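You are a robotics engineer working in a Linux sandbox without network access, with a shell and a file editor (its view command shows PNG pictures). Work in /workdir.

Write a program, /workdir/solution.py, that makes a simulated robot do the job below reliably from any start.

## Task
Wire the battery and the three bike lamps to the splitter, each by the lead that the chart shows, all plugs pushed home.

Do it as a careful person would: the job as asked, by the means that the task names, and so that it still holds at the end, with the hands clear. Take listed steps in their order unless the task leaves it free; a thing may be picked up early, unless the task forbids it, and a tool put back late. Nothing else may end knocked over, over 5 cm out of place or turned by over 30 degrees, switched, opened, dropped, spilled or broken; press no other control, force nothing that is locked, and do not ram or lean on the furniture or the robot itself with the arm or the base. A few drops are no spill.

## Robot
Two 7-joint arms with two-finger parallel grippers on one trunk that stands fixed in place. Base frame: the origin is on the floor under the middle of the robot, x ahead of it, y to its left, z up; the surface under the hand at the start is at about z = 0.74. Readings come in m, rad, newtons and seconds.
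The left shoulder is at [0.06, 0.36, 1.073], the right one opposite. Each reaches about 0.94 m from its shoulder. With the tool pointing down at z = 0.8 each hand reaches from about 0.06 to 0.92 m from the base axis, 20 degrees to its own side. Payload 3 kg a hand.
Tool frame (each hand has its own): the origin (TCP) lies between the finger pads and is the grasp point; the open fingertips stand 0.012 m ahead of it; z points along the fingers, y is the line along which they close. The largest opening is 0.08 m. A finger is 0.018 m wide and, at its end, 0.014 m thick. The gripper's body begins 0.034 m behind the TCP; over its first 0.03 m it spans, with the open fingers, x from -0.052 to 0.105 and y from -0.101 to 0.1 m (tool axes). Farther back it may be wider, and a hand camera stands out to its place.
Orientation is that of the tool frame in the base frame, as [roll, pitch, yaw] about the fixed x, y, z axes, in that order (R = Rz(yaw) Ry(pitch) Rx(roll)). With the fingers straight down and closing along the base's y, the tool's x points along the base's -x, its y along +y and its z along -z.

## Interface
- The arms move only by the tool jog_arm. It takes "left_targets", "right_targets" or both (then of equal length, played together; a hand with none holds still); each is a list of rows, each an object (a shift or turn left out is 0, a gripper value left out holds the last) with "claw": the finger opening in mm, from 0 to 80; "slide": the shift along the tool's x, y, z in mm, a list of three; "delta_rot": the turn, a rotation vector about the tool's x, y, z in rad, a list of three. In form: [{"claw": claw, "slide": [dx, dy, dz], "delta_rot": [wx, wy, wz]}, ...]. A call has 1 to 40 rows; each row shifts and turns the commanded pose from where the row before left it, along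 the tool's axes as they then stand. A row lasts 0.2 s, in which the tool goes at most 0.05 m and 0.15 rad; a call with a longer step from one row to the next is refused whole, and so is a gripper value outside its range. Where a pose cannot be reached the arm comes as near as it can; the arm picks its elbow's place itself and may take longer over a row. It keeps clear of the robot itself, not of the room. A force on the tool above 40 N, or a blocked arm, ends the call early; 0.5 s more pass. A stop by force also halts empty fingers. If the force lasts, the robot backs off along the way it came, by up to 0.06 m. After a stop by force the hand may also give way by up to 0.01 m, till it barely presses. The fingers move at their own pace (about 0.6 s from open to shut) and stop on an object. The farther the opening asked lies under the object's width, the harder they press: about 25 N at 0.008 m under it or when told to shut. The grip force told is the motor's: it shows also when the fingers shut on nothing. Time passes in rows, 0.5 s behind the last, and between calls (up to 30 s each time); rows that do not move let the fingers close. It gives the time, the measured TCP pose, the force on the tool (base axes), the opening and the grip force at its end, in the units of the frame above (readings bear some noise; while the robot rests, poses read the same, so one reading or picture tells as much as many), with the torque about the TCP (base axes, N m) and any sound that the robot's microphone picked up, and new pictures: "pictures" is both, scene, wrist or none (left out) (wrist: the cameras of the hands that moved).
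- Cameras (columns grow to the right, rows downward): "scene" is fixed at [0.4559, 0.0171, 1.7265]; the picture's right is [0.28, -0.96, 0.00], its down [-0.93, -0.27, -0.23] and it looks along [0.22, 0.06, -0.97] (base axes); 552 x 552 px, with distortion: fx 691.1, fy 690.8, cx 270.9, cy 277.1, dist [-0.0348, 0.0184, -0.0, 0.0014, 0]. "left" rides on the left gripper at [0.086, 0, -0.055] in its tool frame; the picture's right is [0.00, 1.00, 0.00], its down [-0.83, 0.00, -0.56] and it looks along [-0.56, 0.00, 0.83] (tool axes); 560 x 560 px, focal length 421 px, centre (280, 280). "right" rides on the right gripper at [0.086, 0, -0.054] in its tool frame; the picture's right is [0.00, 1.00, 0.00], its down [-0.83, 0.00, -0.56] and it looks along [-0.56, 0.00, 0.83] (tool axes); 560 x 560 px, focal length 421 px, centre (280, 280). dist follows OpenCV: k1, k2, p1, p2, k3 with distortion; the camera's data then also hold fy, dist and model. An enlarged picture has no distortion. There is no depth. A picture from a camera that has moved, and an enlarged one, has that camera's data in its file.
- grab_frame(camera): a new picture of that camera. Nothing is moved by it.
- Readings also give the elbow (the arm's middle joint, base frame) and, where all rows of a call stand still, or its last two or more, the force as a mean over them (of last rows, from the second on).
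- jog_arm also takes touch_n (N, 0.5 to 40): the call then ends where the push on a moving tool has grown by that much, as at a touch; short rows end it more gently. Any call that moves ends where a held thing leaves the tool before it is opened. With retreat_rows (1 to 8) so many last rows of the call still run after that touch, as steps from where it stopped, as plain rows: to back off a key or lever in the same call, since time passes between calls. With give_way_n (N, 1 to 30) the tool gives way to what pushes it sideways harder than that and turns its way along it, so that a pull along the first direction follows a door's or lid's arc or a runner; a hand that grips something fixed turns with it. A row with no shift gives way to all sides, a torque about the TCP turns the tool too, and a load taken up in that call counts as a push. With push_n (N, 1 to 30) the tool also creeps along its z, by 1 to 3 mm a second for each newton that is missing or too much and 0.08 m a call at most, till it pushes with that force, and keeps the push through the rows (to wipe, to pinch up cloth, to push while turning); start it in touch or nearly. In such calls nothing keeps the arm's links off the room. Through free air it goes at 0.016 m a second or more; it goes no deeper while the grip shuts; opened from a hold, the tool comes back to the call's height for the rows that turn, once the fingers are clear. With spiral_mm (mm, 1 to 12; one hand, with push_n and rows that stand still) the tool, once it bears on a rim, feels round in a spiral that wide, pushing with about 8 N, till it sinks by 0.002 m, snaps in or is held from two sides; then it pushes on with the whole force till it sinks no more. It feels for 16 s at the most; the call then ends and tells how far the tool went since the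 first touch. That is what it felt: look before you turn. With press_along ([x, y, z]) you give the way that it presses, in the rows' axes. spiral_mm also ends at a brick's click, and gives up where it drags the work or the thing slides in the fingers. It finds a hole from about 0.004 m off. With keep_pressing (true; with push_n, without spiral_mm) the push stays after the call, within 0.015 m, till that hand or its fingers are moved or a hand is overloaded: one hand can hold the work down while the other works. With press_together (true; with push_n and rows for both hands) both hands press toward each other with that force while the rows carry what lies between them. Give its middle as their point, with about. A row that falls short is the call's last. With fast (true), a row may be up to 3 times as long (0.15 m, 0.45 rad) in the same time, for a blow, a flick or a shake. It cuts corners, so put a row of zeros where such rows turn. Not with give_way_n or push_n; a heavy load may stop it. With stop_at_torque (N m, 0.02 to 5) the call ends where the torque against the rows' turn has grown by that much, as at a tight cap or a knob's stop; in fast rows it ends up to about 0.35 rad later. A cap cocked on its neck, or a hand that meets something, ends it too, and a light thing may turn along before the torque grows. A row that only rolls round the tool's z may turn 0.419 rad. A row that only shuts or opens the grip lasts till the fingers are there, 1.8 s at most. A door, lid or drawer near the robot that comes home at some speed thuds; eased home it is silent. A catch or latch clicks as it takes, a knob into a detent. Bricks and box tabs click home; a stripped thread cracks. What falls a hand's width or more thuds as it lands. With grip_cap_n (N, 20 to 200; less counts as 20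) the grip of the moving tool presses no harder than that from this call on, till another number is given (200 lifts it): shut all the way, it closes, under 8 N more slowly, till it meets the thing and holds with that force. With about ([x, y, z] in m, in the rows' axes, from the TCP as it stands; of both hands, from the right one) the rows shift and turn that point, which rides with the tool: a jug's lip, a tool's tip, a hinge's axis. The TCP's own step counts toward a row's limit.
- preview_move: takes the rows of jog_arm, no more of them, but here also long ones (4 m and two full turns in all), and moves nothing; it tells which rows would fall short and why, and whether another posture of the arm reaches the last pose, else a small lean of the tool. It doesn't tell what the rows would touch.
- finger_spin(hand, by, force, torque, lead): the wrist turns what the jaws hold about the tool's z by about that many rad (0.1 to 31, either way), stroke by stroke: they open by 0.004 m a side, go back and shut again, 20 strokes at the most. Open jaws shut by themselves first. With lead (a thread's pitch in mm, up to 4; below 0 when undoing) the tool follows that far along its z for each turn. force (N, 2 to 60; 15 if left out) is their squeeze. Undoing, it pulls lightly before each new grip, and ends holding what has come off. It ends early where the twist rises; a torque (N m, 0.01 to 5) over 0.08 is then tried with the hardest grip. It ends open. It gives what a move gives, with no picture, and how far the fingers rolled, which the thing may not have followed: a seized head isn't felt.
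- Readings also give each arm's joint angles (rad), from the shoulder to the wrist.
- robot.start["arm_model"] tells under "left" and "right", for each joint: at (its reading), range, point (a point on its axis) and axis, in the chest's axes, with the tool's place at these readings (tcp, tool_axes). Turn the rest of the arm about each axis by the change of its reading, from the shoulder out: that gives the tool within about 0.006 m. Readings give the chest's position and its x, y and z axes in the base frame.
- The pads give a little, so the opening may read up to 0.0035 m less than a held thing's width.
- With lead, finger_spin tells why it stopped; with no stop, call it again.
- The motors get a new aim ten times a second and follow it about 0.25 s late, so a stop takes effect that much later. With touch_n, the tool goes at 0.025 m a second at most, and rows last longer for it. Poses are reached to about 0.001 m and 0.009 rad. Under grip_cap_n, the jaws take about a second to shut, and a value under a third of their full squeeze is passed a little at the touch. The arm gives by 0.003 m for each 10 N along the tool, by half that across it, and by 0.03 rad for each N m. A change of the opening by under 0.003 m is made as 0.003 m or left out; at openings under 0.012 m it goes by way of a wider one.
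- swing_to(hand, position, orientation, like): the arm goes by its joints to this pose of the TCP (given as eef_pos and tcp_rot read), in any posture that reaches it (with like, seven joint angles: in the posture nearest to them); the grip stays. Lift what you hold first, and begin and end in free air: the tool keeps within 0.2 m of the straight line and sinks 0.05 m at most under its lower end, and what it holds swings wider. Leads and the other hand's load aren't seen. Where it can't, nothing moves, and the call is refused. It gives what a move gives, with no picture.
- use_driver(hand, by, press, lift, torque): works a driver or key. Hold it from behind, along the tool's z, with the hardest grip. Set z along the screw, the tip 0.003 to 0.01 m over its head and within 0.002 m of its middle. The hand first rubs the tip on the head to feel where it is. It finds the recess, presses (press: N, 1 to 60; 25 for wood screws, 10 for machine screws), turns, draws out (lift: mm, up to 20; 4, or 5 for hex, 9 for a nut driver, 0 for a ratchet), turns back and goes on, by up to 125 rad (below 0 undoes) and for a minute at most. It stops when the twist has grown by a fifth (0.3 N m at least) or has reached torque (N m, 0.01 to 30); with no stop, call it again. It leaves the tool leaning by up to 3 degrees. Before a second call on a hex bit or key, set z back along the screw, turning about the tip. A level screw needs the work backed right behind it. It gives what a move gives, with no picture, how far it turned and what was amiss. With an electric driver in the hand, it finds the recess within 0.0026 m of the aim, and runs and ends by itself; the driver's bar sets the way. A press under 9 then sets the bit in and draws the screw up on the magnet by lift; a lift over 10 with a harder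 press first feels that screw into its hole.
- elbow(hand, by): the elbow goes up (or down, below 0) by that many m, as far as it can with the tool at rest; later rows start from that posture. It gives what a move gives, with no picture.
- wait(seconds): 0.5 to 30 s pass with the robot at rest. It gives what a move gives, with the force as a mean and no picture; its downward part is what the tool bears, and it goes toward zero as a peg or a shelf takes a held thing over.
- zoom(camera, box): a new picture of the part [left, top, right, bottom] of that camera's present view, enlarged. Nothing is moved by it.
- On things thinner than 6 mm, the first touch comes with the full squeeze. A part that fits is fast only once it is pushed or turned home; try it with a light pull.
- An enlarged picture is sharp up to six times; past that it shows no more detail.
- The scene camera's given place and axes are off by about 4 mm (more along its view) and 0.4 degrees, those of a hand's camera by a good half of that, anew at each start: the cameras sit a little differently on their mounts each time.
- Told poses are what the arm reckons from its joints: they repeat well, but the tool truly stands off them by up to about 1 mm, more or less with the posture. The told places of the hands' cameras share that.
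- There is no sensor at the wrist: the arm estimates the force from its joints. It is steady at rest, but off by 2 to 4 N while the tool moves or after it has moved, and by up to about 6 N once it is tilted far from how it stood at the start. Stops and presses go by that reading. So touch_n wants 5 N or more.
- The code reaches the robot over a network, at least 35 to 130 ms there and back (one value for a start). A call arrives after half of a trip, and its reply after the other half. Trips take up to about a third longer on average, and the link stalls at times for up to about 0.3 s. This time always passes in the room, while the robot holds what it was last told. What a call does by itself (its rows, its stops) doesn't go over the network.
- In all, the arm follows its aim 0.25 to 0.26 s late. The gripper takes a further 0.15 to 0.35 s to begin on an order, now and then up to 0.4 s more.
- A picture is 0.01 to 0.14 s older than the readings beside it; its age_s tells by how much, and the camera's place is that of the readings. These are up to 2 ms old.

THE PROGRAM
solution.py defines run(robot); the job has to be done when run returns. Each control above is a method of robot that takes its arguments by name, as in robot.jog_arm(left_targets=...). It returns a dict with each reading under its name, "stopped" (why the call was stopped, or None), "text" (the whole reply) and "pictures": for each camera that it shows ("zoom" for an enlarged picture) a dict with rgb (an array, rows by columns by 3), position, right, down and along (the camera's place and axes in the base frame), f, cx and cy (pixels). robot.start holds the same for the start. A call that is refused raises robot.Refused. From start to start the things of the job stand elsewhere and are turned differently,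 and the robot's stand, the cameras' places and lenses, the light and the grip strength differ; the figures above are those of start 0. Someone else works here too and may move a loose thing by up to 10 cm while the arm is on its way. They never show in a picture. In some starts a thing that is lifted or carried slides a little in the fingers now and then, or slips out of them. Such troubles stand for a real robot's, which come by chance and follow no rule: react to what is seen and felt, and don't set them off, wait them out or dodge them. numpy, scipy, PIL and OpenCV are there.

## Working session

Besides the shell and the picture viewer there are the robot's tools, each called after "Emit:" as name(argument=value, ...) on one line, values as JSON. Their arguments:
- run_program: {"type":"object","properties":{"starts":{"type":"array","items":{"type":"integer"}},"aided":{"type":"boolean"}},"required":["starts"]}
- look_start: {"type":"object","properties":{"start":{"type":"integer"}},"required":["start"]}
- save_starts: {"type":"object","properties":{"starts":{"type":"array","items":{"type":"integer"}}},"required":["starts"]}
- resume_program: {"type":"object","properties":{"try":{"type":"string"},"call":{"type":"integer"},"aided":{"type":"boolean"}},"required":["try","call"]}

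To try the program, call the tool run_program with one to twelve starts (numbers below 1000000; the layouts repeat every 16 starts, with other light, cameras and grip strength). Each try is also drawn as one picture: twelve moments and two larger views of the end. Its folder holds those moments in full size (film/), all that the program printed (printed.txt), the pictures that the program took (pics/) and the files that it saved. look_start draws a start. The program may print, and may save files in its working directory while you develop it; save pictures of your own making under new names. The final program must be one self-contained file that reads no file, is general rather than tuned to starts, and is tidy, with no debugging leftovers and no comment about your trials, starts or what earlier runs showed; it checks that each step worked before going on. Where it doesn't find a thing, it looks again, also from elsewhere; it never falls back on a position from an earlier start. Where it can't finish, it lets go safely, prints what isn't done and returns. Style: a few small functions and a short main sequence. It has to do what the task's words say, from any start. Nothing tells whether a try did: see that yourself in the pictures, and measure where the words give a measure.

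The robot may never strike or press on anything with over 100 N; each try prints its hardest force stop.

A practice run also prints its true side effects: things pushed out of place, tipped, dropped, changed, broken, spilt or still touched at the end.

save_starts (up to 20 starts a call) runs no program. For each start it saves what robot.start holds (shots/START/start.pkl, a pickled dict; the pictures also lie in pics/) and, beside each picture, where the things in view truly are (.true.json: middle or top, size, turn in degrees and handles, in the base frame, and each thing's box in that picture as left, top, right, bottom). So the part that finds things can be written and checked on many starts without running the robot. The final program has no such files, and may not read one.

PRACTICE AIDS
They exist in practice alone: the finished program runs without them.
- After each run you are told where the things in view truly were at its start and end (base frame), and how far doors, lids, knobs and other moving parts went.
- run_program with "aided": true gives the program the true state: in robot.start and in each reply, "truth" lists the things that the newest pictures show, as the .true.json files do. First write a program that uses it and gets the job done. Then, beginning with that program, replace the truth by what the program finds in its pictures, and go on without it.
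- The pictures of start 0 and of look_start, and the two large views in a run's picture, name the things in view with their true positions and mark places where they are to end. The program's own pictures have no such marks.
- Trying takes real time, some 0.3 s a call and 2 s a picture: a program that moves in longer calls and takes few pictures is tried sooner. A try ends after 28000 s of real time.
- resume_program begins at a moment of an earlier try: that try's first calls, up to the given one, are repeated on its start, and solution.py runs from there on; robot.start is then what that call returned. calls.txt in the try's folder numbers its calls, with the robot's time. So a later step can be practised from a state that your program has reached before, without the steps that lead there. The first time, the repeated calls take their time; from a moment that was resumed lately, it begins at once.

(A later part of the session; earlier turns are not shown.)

View /tmp/scene0.png

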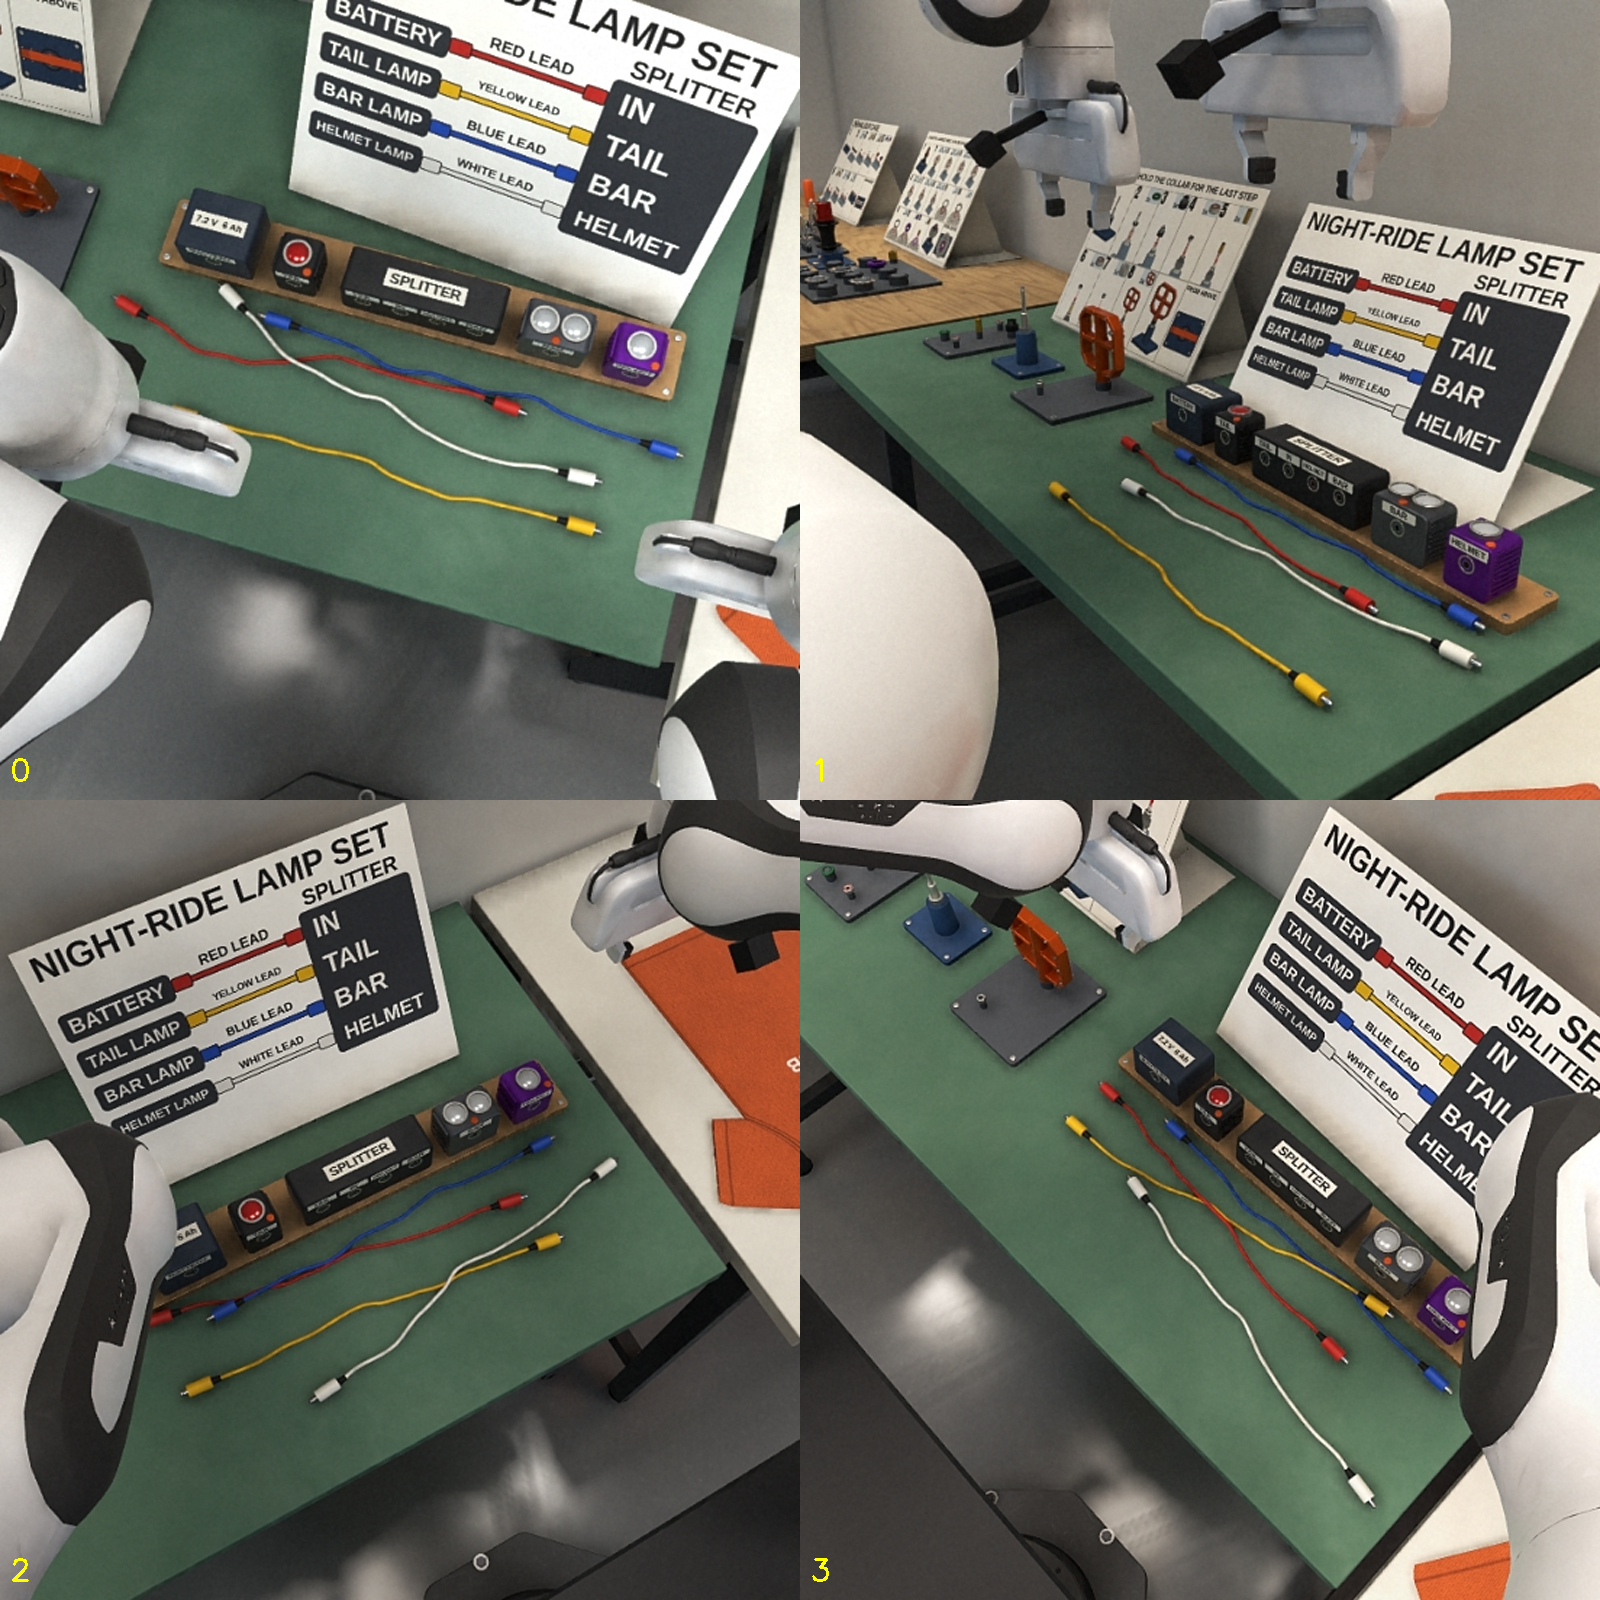

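View /tmp/scene1.png

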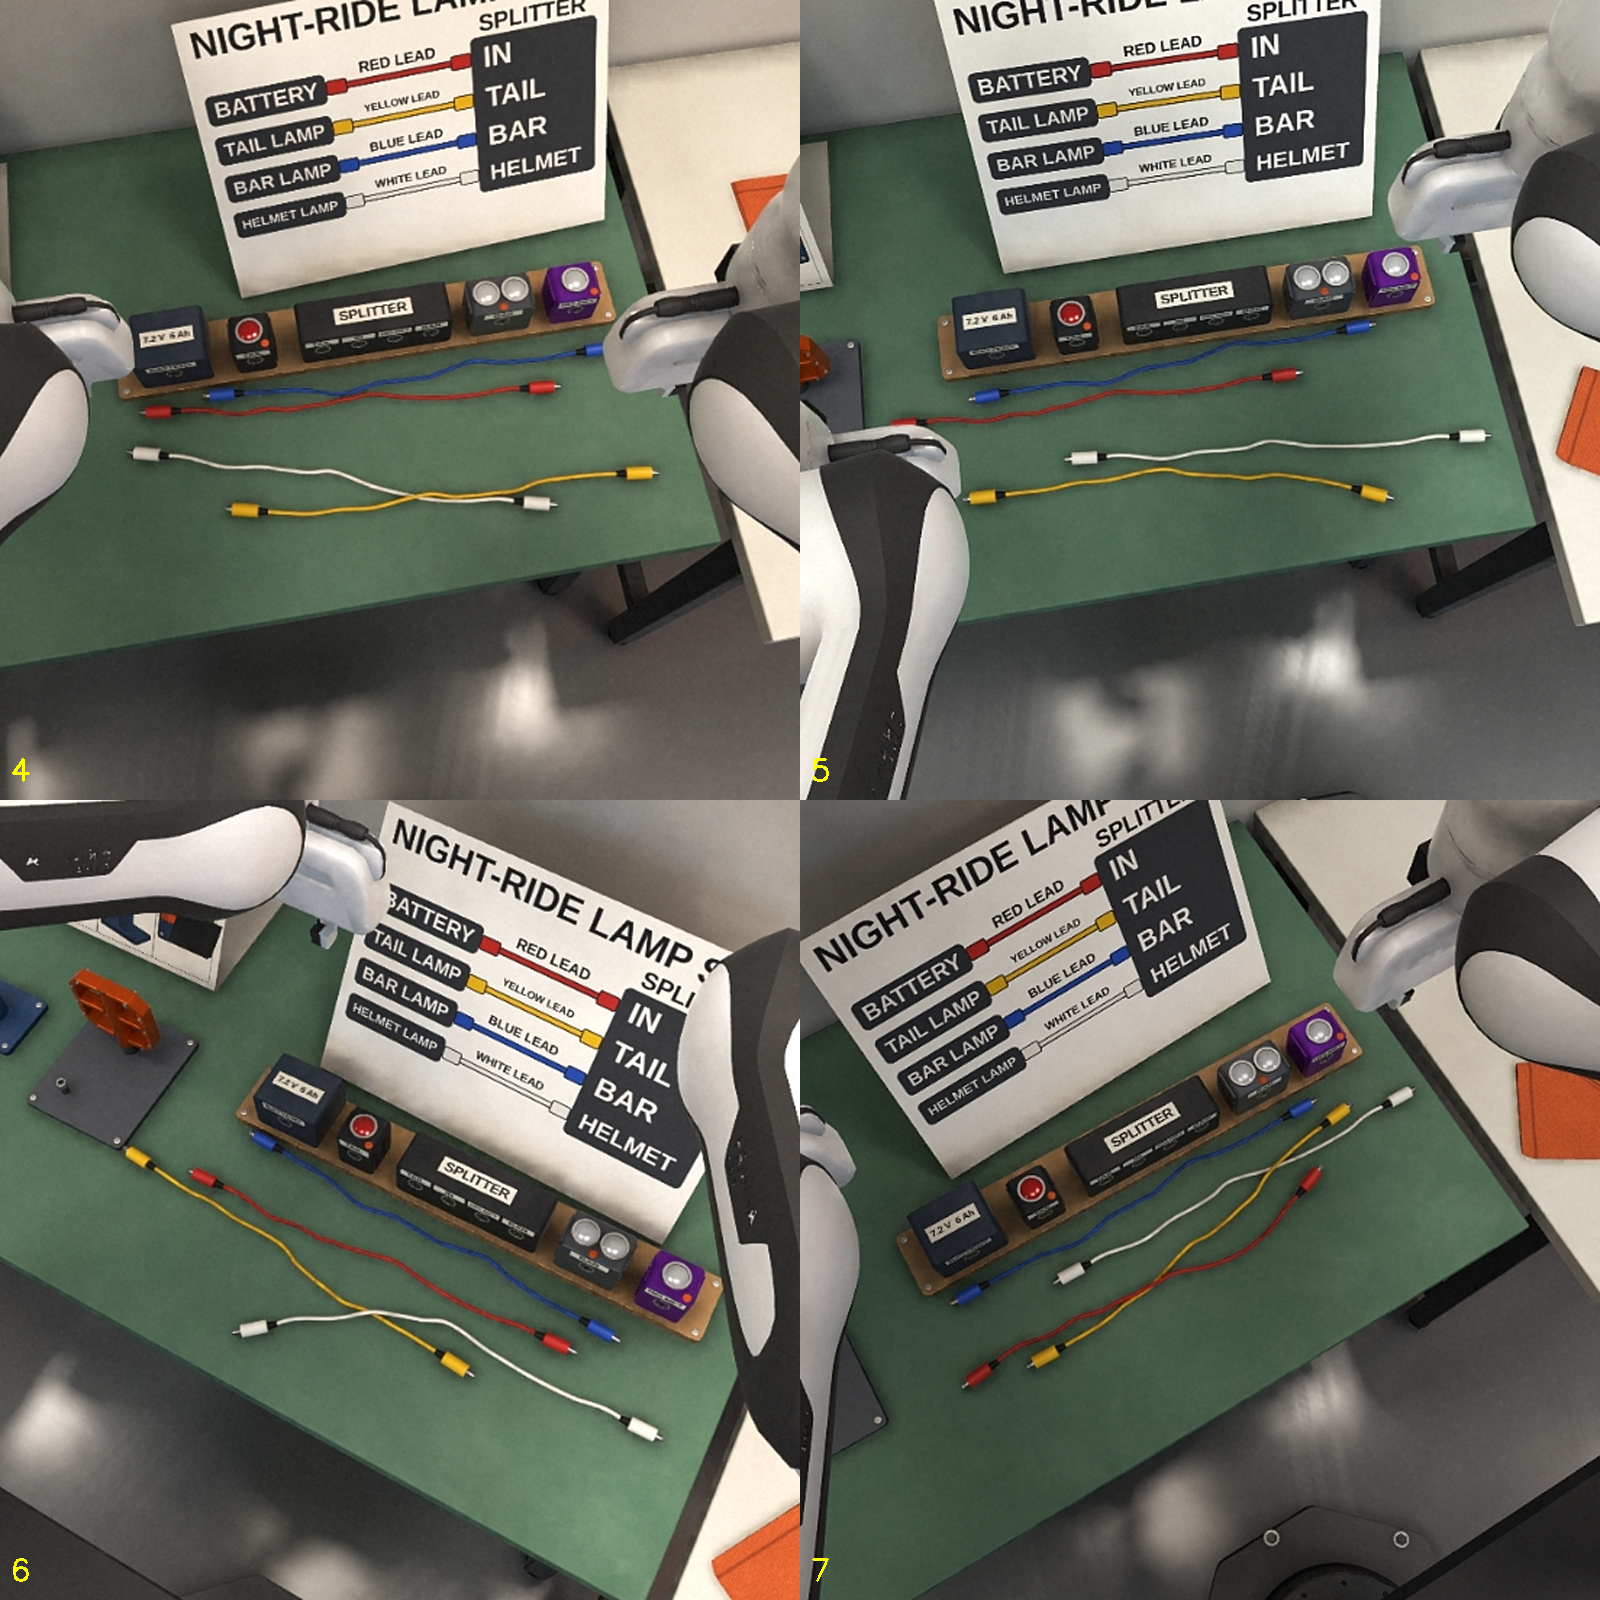

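View /tmp/scene2.png

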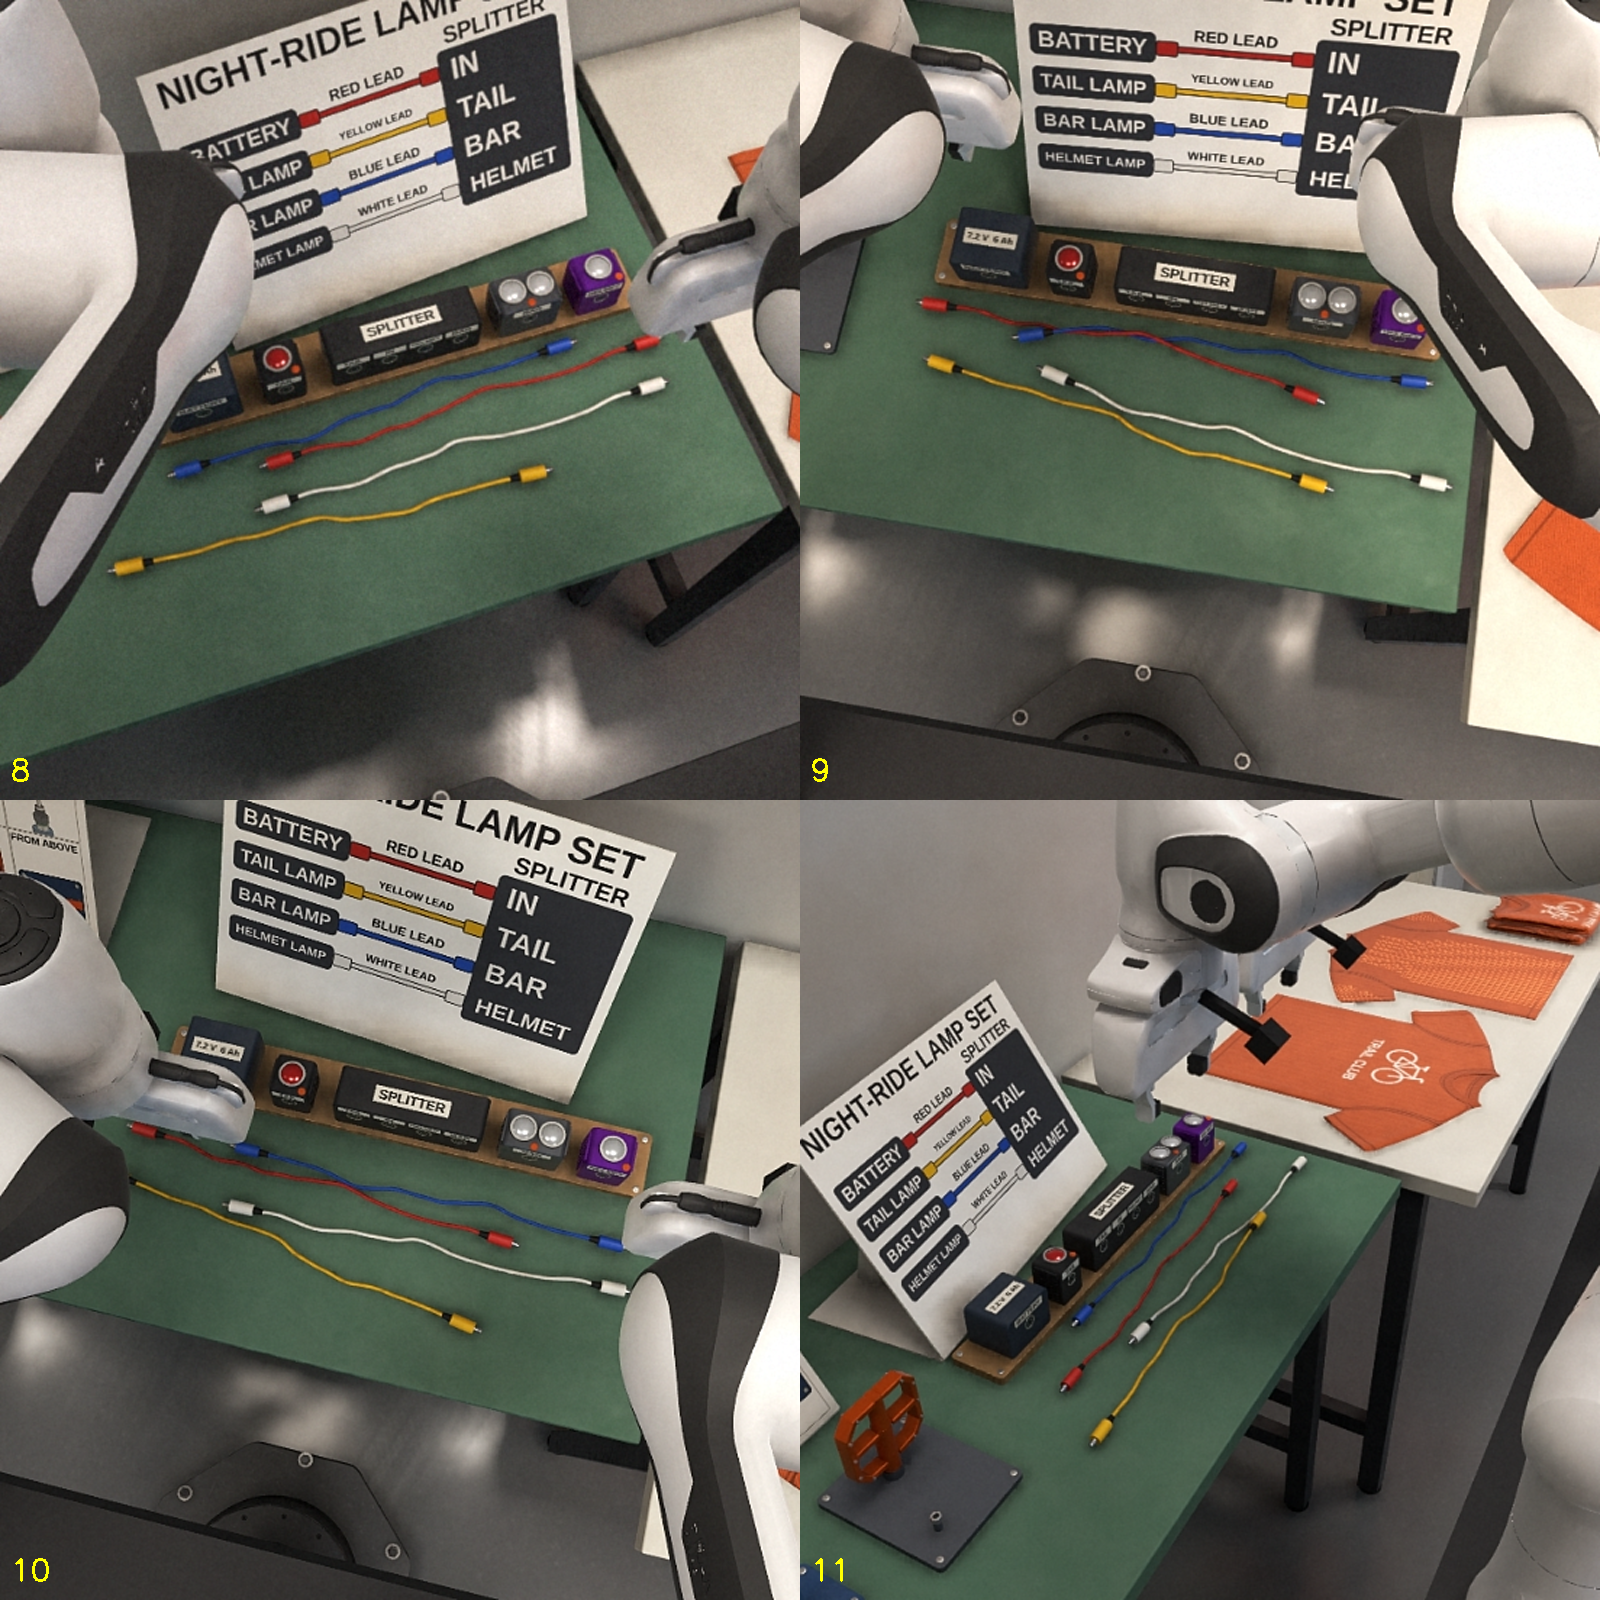

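View /tmp/scene3.png

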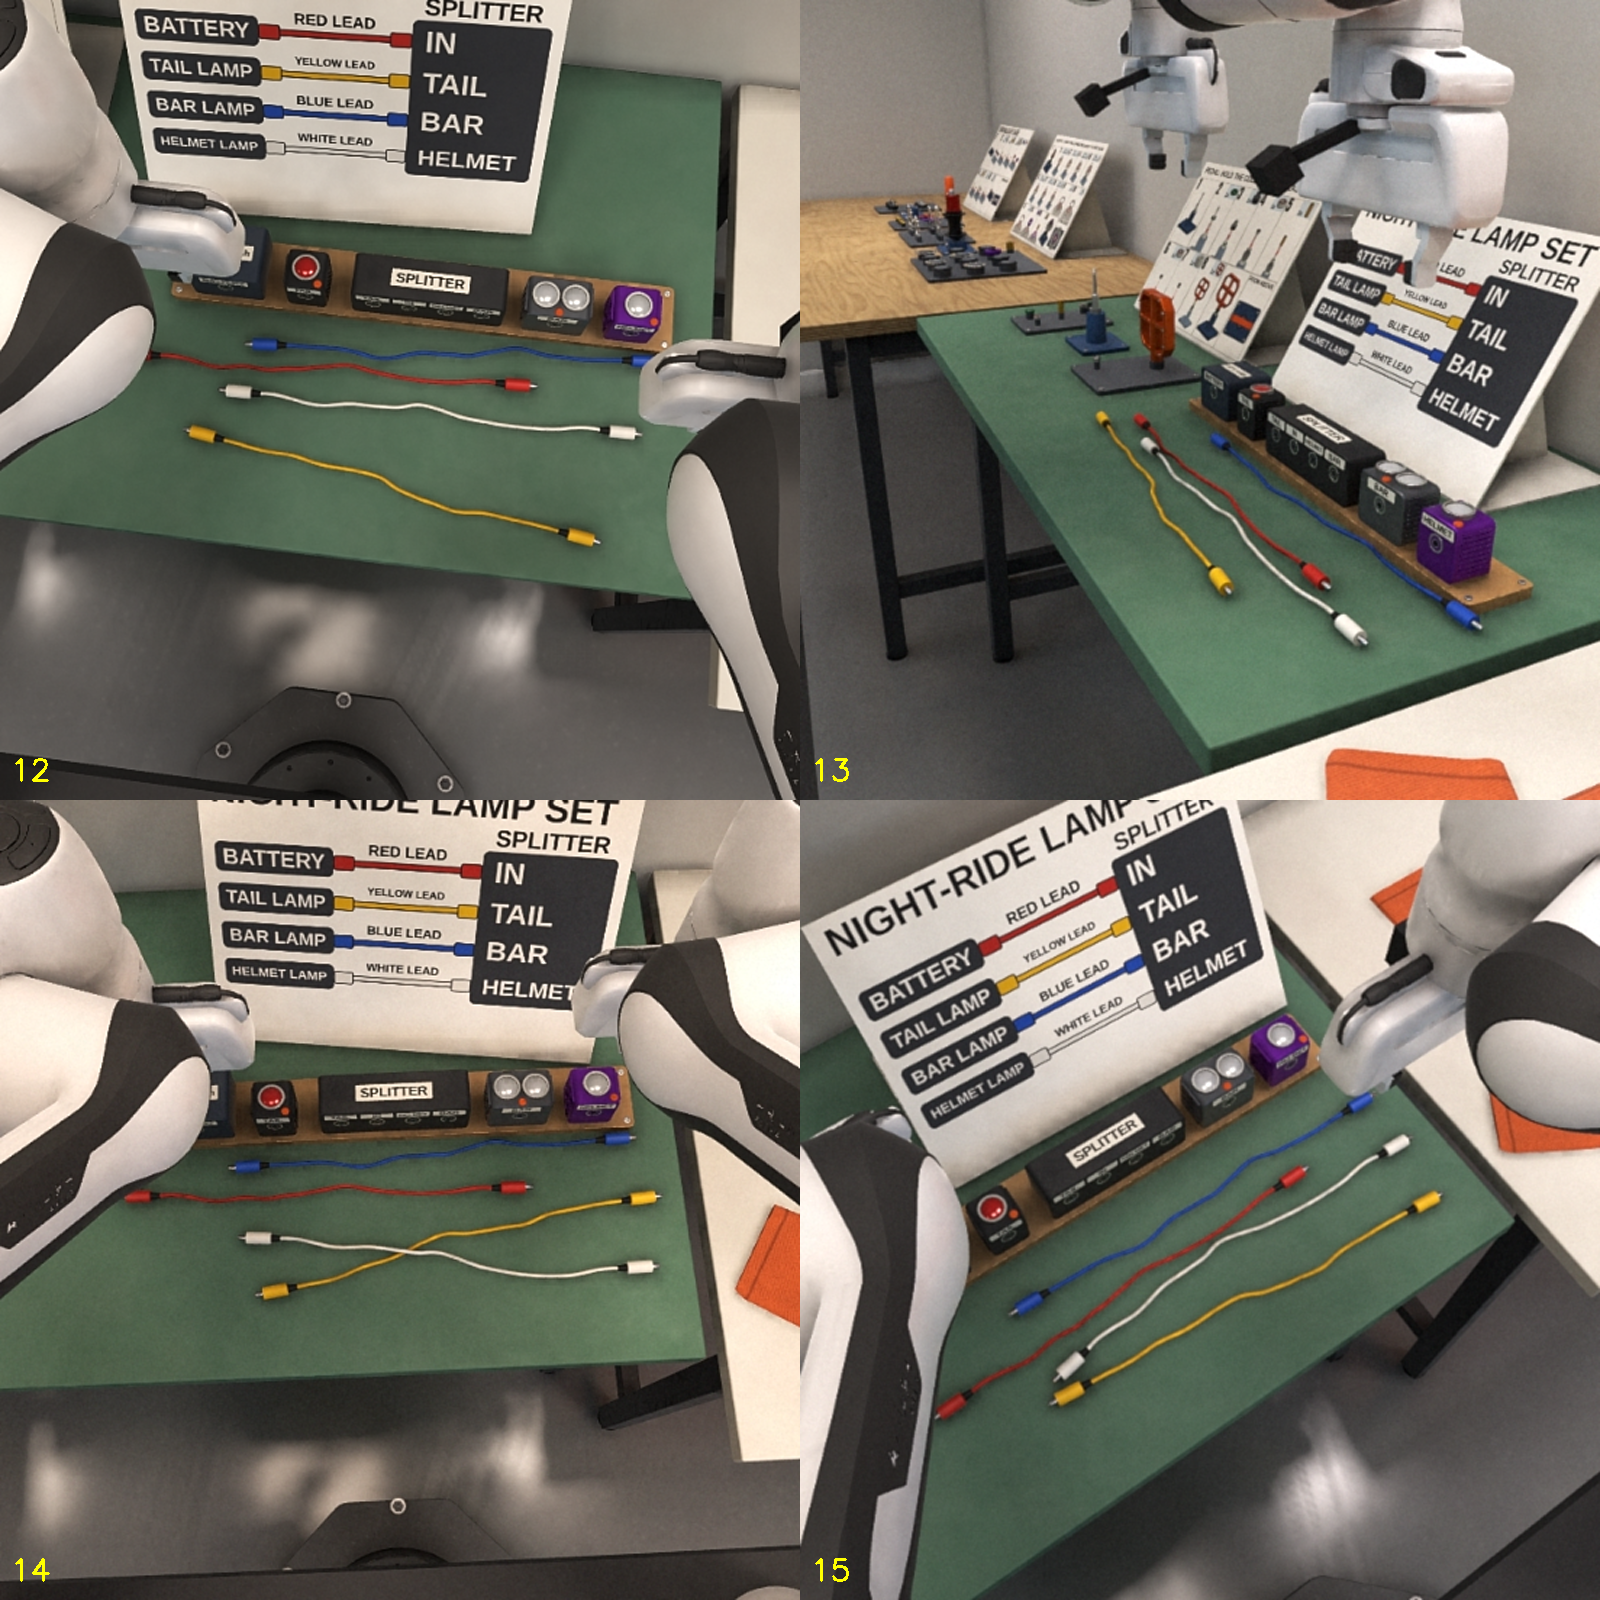

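```bash
cd /workdir; python3 -c "
import pickle, json, numpy as np
for i in range(16):
    s=pickle.load(open(f'shots/{i}/start.pkl','rb'))
    th={}
    for c in ['scene','left','right']:
        for t in json.load(open(f'shots/{i}/pics/000_{c}.true.json'))['things']:
            th[(t['name'],tuple(t['centre']))]=t
    print(i,'L',s['left_eef_pos'],s['left_tcp_rot'][2],'R',s['right_eef_pos'],s['right_tcp_rot'][2],'chest',s['chest position'],s['chest axes'][0],'cam',s['pictures']['scene']['position'], s['pictures']['left']['f'],s['pictures']['left']['rgb'].shape,s['pictures']['scene']['rgb'].shape)
    print('   ',' | '.join(f\"{t['name'][0]} {t['centre'][0]:.3f},{t['centre'][1]:.3f},{t['centre'][2]:.3f},{t['yaw']:.0f}\" for k,t in sorted(th.items()) if t['name'].endswith('plug')))
    print('   ',set(t['name'] for t in th.values() if not t['name'].endswith(('plug','lead'))))
"
```

```text
0 L [0.5319, 0.2376, 1.0453] 3.141 R [0.5521, -0.2144, 1.0402] -3.14 chest [0.0001, 0.0001, 1.073] [1.0, 0.0004, 0.0] cam [0.4559 0.0171 1.7265] 420.7 (560, 560, 3) (552, 552, 3)
    b 0.708,-0.185,0.746,177 | b 0.730,0.218,0.746,-3 | r 0.704,0.370,0.746,-16 | r 0.707,-0.026,0.746,175 | w 0.659,-0.114,0.746,-178 | w 0.742,0.272,0.746,-31 | y 0.611,0.279,0.746,0 | y 0.612,-0.124,0.746,-180
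    {'pedal platform'}
1 L [0.527, 0.2353, 1.0402] -3.142 R [0.5023, -0.1357, 1.1147] -3.14 chest [0.0001, -0.0, 1.0731] [1.0, 0.0, 0.0] cam [ 0.0822 -0.6004  1.1848] 420.7 (560, 560, 3) (552, 552, 3)
    b 0.640,0.205,0.746,0 | b 0.643,-0.199,0.746,-180 | r 0.590,-0.130,0.746,179 | r 0.607,0.273,0.746,-2 | w 0.547,0.171,0.746,7 | w 0.598,-0.229,0.746,-172 | y 0.476,-0.195,0.746,180 | y 0.477,0.209,0.746,0
    {'spindle nut', 'pedal platform', 'wiring chart'}
2 L [0.5816, 0.2838, 1.0126] 3.142 R [0.6043, -0.3205, 1.0394] -3.142 chest [0.0, -0.0002, 1.0731] [1.0, 0.0, 0.0] cam [0.2298 0.1611 1.6775] 420.7 (560, 560, 3) (552, 552, 3)
    b 0.570,0.178,0.747,1 | b 0.580,-0.226,0.746,-179 | r 0.534,-0.156,0.746,171 | r 0.595,0.243,0.746,-8 | w 0.442,0.120,0.746,7 | w 0.518,-0.274,0.746,-170 | y 0.473,-0.167,0.746,172 | y 0.507,0.235,0.746,-5
    {'leaflet', 'spindle nut', 'pedal platform', 'wiring chart'}
3 L [0.5817, 0.2738, 1.0622] -3.14 R [0.6417, -0.2592, 1.017] 3.142 chest [-0.0, -0.0001, 1.0731] [1.0, 0.0004, 0.0] cam [ 0.2457 -0.2019  1.6656] 420.7 (560, 560, 3) (552, 552, 3)
    b 0.578,-0.216,0.746,178 | b 0.592,0.187,0.746,-2 | r 0.526,-0.119,0.746,177 | r 0.572,0.281,0.746,-1 | w 0.439,-0.234,0.746,170 | w 0.508,0.164,0.746,-10 | y 0.512,0.274,0.746,1 | y 0.595,-0.120,0.747,-172
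    {'spindle nut', 'pedal platform', 'orange t-shirt', 'wiring chart'}
4 L [0.6045, 0.221, 1.029] -3.141 R [0.5068, -0.2865, 1.1023] 3.142 chest [0.0002, 0.0, 1.073] [1.0, 0.0004, 0.0] cam [ 0.292  -0.0111  1.708 ] 420.7 (560, 560, 3) (552, 552, 3)
    b 0.678,-0.303,0.746,179 | b 0.695,0.100,0.746,-5 | r 0.645,-0.234,0.746,174 | r 0.687,0.167,0.746,-7 | w 0.522,-0.201,0.746,165 | w 0.642,0.184,0.746,-16 | y 0.535,-0.312,0.746,172 | y 0.565,0.090,0.746,-14
    {'spindle nut', 'pedal platform'}
5 L [0.548, 0.3763, 1.0605] 3.142 R [0.6684, -0.1352, 1.094] -3.141 chest [-0.0001, 0.0001, 1.073] [1.0, 0.0, 0.0] cam [0.3655 0.1478 1.7149] 420.7 (560, 560, 3) (552, 552, 3)
    b 0.732,0.311,0.746,2 | b 0.745,-0.092,0.746,-178 | r 0.704,-0.003,0.746,179 | r 0.714,0.401,0.746,-1 | w 0.605,-0.184,0.746,173 | w 0.647,0.218,0.746,-6 | y 0.562,-0.069,0.746,156 | y 0.623,0.326,0.746,-3
    {'spindle nut', 'pedal platform'}
6 L [0.649, 0.1923, 1.0695] 3.136 R [0.6113, -0.2588, 1.1146] -3.142 chest [-0.0001, 0.0, 1.0728] [1.0, 0.0004, 0.0] cam [ 0.209  -0.1566  1.6902] 420.7 (560, 560, 3) (552, 552, 3)
    b 0.573,-0.192,0.746,177 | b 0.596,0.211,0.746,-3 | r 0.528,0.245,0.746,2 | r 0.540,-0.159,0.746,-178 | w 0.411,0.110,0.746,41 | w 0.502,-0.266,0.746,-179 | y 0.474,-0.081,0.746,174 | y 0.514,0.321,0.746,-6
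    {'spindle nut', 'pedal platform', 'wiring chart'}
7 L [0.6475, 0.2501, 1.1012] 3.141 R [0.5765, -0.2809, 1.1107] -3.142 chest [0.0, 0.0, 1.073] [1.0, 0.0, 0.0] cam [0.3629 0.0595 1.7274] 420.7 (560, 560, 3) (552, 552, 3)
    b 0.637,-0.237,0.746,180 | b 0.638,0.166,0.746,0 | r 0.559,0.195,0.746,6 | r 0.563,-0.203,0.746,-159 | w 0.594,-0.339,0.746,180 | w 0.603,0.065,0.746,-1 | y 0.541,0.128,0.746,-1 | y 0.611,-0.268,0.747,-172
    {'spindle nut', 'pedal platform'}
8 L [0.5539, 0.1642, 1.1058] 3.141 R [0.4404, -0.2651, 1.0669] -3.142 chest [0.0, -0.0, 1.0731] [1.0, 0.0004, 0.0] cam [0.1887 0.0859 1.6948] 420.7 (560, 560, 3) (552, 552, 3)
    b 0.574,0.174,0.746,2 | b 0.587,-0.229,0.746,-178 | r 0.555,0.084,0.746,1 | r 0.564,-0.320,0.746,-179 | w 0.512,0.100,0.746,1 | w 0.515,-0.304,0.746,-180 | y 0.463,-0.152,0.746,176 | y 0.494,0.251,0.746,-4
    {'spindle nut', 'pedal platform'}
9 L [0.6253, 0.2114, 1.0408] -3.142 R [0.644, -0.2333, 1.021] 3.141 chest [0.0, 0.0002, 1.073] [1.0, 0.0004, 0.0] cam [ 0.2899 -0.0658  1.7242] 420.7 (560, 560, 3) (552, 552, 3)
    b 0.566,0.143,0.747,17 | b 0.581,-0.258,0.746,-178 | r 0.548,-0.150,0.746,166 | r 0.583,0.250,0.746,0 | w 0.478,-0.290,0.746,175 | w 0.527,0.110,0.746,-15 | y 0.457,-0.170,0.747,171 | y 0.520,0.229,0.747,-9
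    {'pedal platform', 'wiring chart'}
10 L [0.4997, 0.1298, 1.0226] 3.142 R [0.475, -0.339, 1.0835] 3.142 chest [-0.0, -0.0, 1.073] [1.0, 0.0, 0.0] cam [ 0.3166 -0.1113  1.7148] 420.7 (560, 560, 3) (552, 552, 3)
    b 0.550,-0.310,0.746,179 | b 0.559,0.094,0.746,-1 | r 0.527,-0.194,0.746,176 | r 0.554,0.209,0.746,-4 | w 0.495,0.083,0.746,1 | w 0.504,-0.321,0.746,-179 | y 0.430,-0.174,0.746,170 | y 0.498,0.224,0.746,-10
    {'pedal platform', 'wiring chart'}
11 L [0.502, 0.2335, 1.1036] -3.14 R [0.5587, -0.1092, 1.0446] -3.14 chest [0.0, 0.0001, 1.0729] [1.0, 0.0004, 0.0] cam [0.0859 0.951  1.5787] 420.7 (560, 560, 3) (552, 552, 3)
    b 0.634,-0.180,0.746,179 | b 0.639,0.223,0.746,-1 | r 0.592,0.315,0.746,1 | r 0.603,-0.088,0.746,-179 | w 0.543,-0.186,0.746,177 | w 0.564,0.217,0.746,-3 | y 0.523,0.364,0.746,2 | y 0.536,-0.040,0.746,-178
    {'pedal platform'}
12 L [0.5741, 0.1609, 1.0659] 3.141 R [0.4927, -0.3054, 1.1182] -3.141 chest [0.0001, -0.0001, 1.0732] [1.0, 0.0, 0.0] cam [ 0.3278 -0.0741  1.7272] 420.7 (560, 560, 3) (552, 552, 3)
    b 0.615,0.097,0.746,4 | b 0.645,-0.305,0.746,-176 | r 0.589,0.230,0.746,2 | r 0.603,-0.173,0.746,-178 | w 0.561,0.117,0.746,1 | w 0.564,-0.286,0.746,-179 | y 0.450,-0.251,0.746,171 | y 0.510,0.147,0.746,-9
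    {'spindle nut', 'pedal platform', 'wiring chart'}
13 L [0.6028, 0.1824, 1.0627] -3.14 R [0.5975, -0.2095, 1.0255] -3.141 chest [0.0, -0.0001, 1.073] [1.0, 0.0, 0.0] cam [ 0.1969 -0.7448  1.1535] 420.7 (560, 560, 3) (552, 552, 3)
    b 0.635,0.119,0.746,2 | b 0.649,-0.285,0.746,-179 | r 0.574,-0.185,0.746,180 | r 0.576,0.218,0.746,0 | w 0.555,0.140,0.746,0 | w 0.556,-0.264,0.746,-180 | y 0.497,-0.158,0.746,175 | y 0.534,0.244,0.746,-5
    {'spindle nut', 'pedal platform', 'wiring chart'}
14 L [0.5583, 0.1876, 1.028] -3.14 R [0.571, -0.2538, 1.0317] 3.14 chest [-0.0002, -0.0001, 1.0731] [1.0, 0.0004, 0.0] cam [ 0.2297 -0.0098  1.6971] 420.7 (560, 560, 3) (552, 552, 3)
    b 0.580,0.142,0.746,2 | b 0.595,-0.262,0.746,-178 | r 0.544,-0.144,0.746,179 | r 0.552,0.260,0.746,-1 | w 0.450,-0.269,0.746,-179 | w 0.499,0.130,0.746,-4 | y 0.441,0.112,0.746,9 | y 0.525,-0.281,0.746,-175
    {'pedal platform', 'wiring chart'}
15 L [0.5909, 0.1954, 1.0703] 3.141 R [0.4897, -0.2466, 1.0838] 3.141 chest [0.0, -0.0, 1.0731] [1.0, 0.0004, 0.0] cam [0.2782 0.1057 1.6759] 420.7 (560, 560, 3) (552, 552, 3)
    b 0.598,-0.328,0.746,179 | b 0.605,0.075,0.746,-1 | r 0.560,0.187,0.746,3 | r 0.568,-0.217,0.746,-179 | w 0.530,0.074,0.746,10 | w 0.537,-0.328,0.746,178 | y 0.469,-0.313,0.746,175 | y 0.507,0.089,0.746,-5
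    {'spindle nut', 'pedal platform', 'wiring chart'}
```

```bash
cd /workdir; python3 -c "
import pickle, numpy as np, cv2
for g in range(2):
    rows=[]
    for j in range(4):
      ims=[]
      for i in (8*g+2*j,8*g+2*j+1):
        s=pickle.load(open(f'shots/{i}/start.pkl','rb'))
        for c in ['left','right']:
            im=s['pictures'][c]['rgb'][::-1,::-1,::-1].copy()
            im=im[60:500]
            cv2.putText(im,str(i)+c,(10,420),0,1,(0,255,255),2)
            ims.append(im)
      rows.append(np.hstack(ims))
    cv2.imwrite(f'/tmp/wr{g}.png',np.vstack(rows))
"
```

```text
(no output)
```

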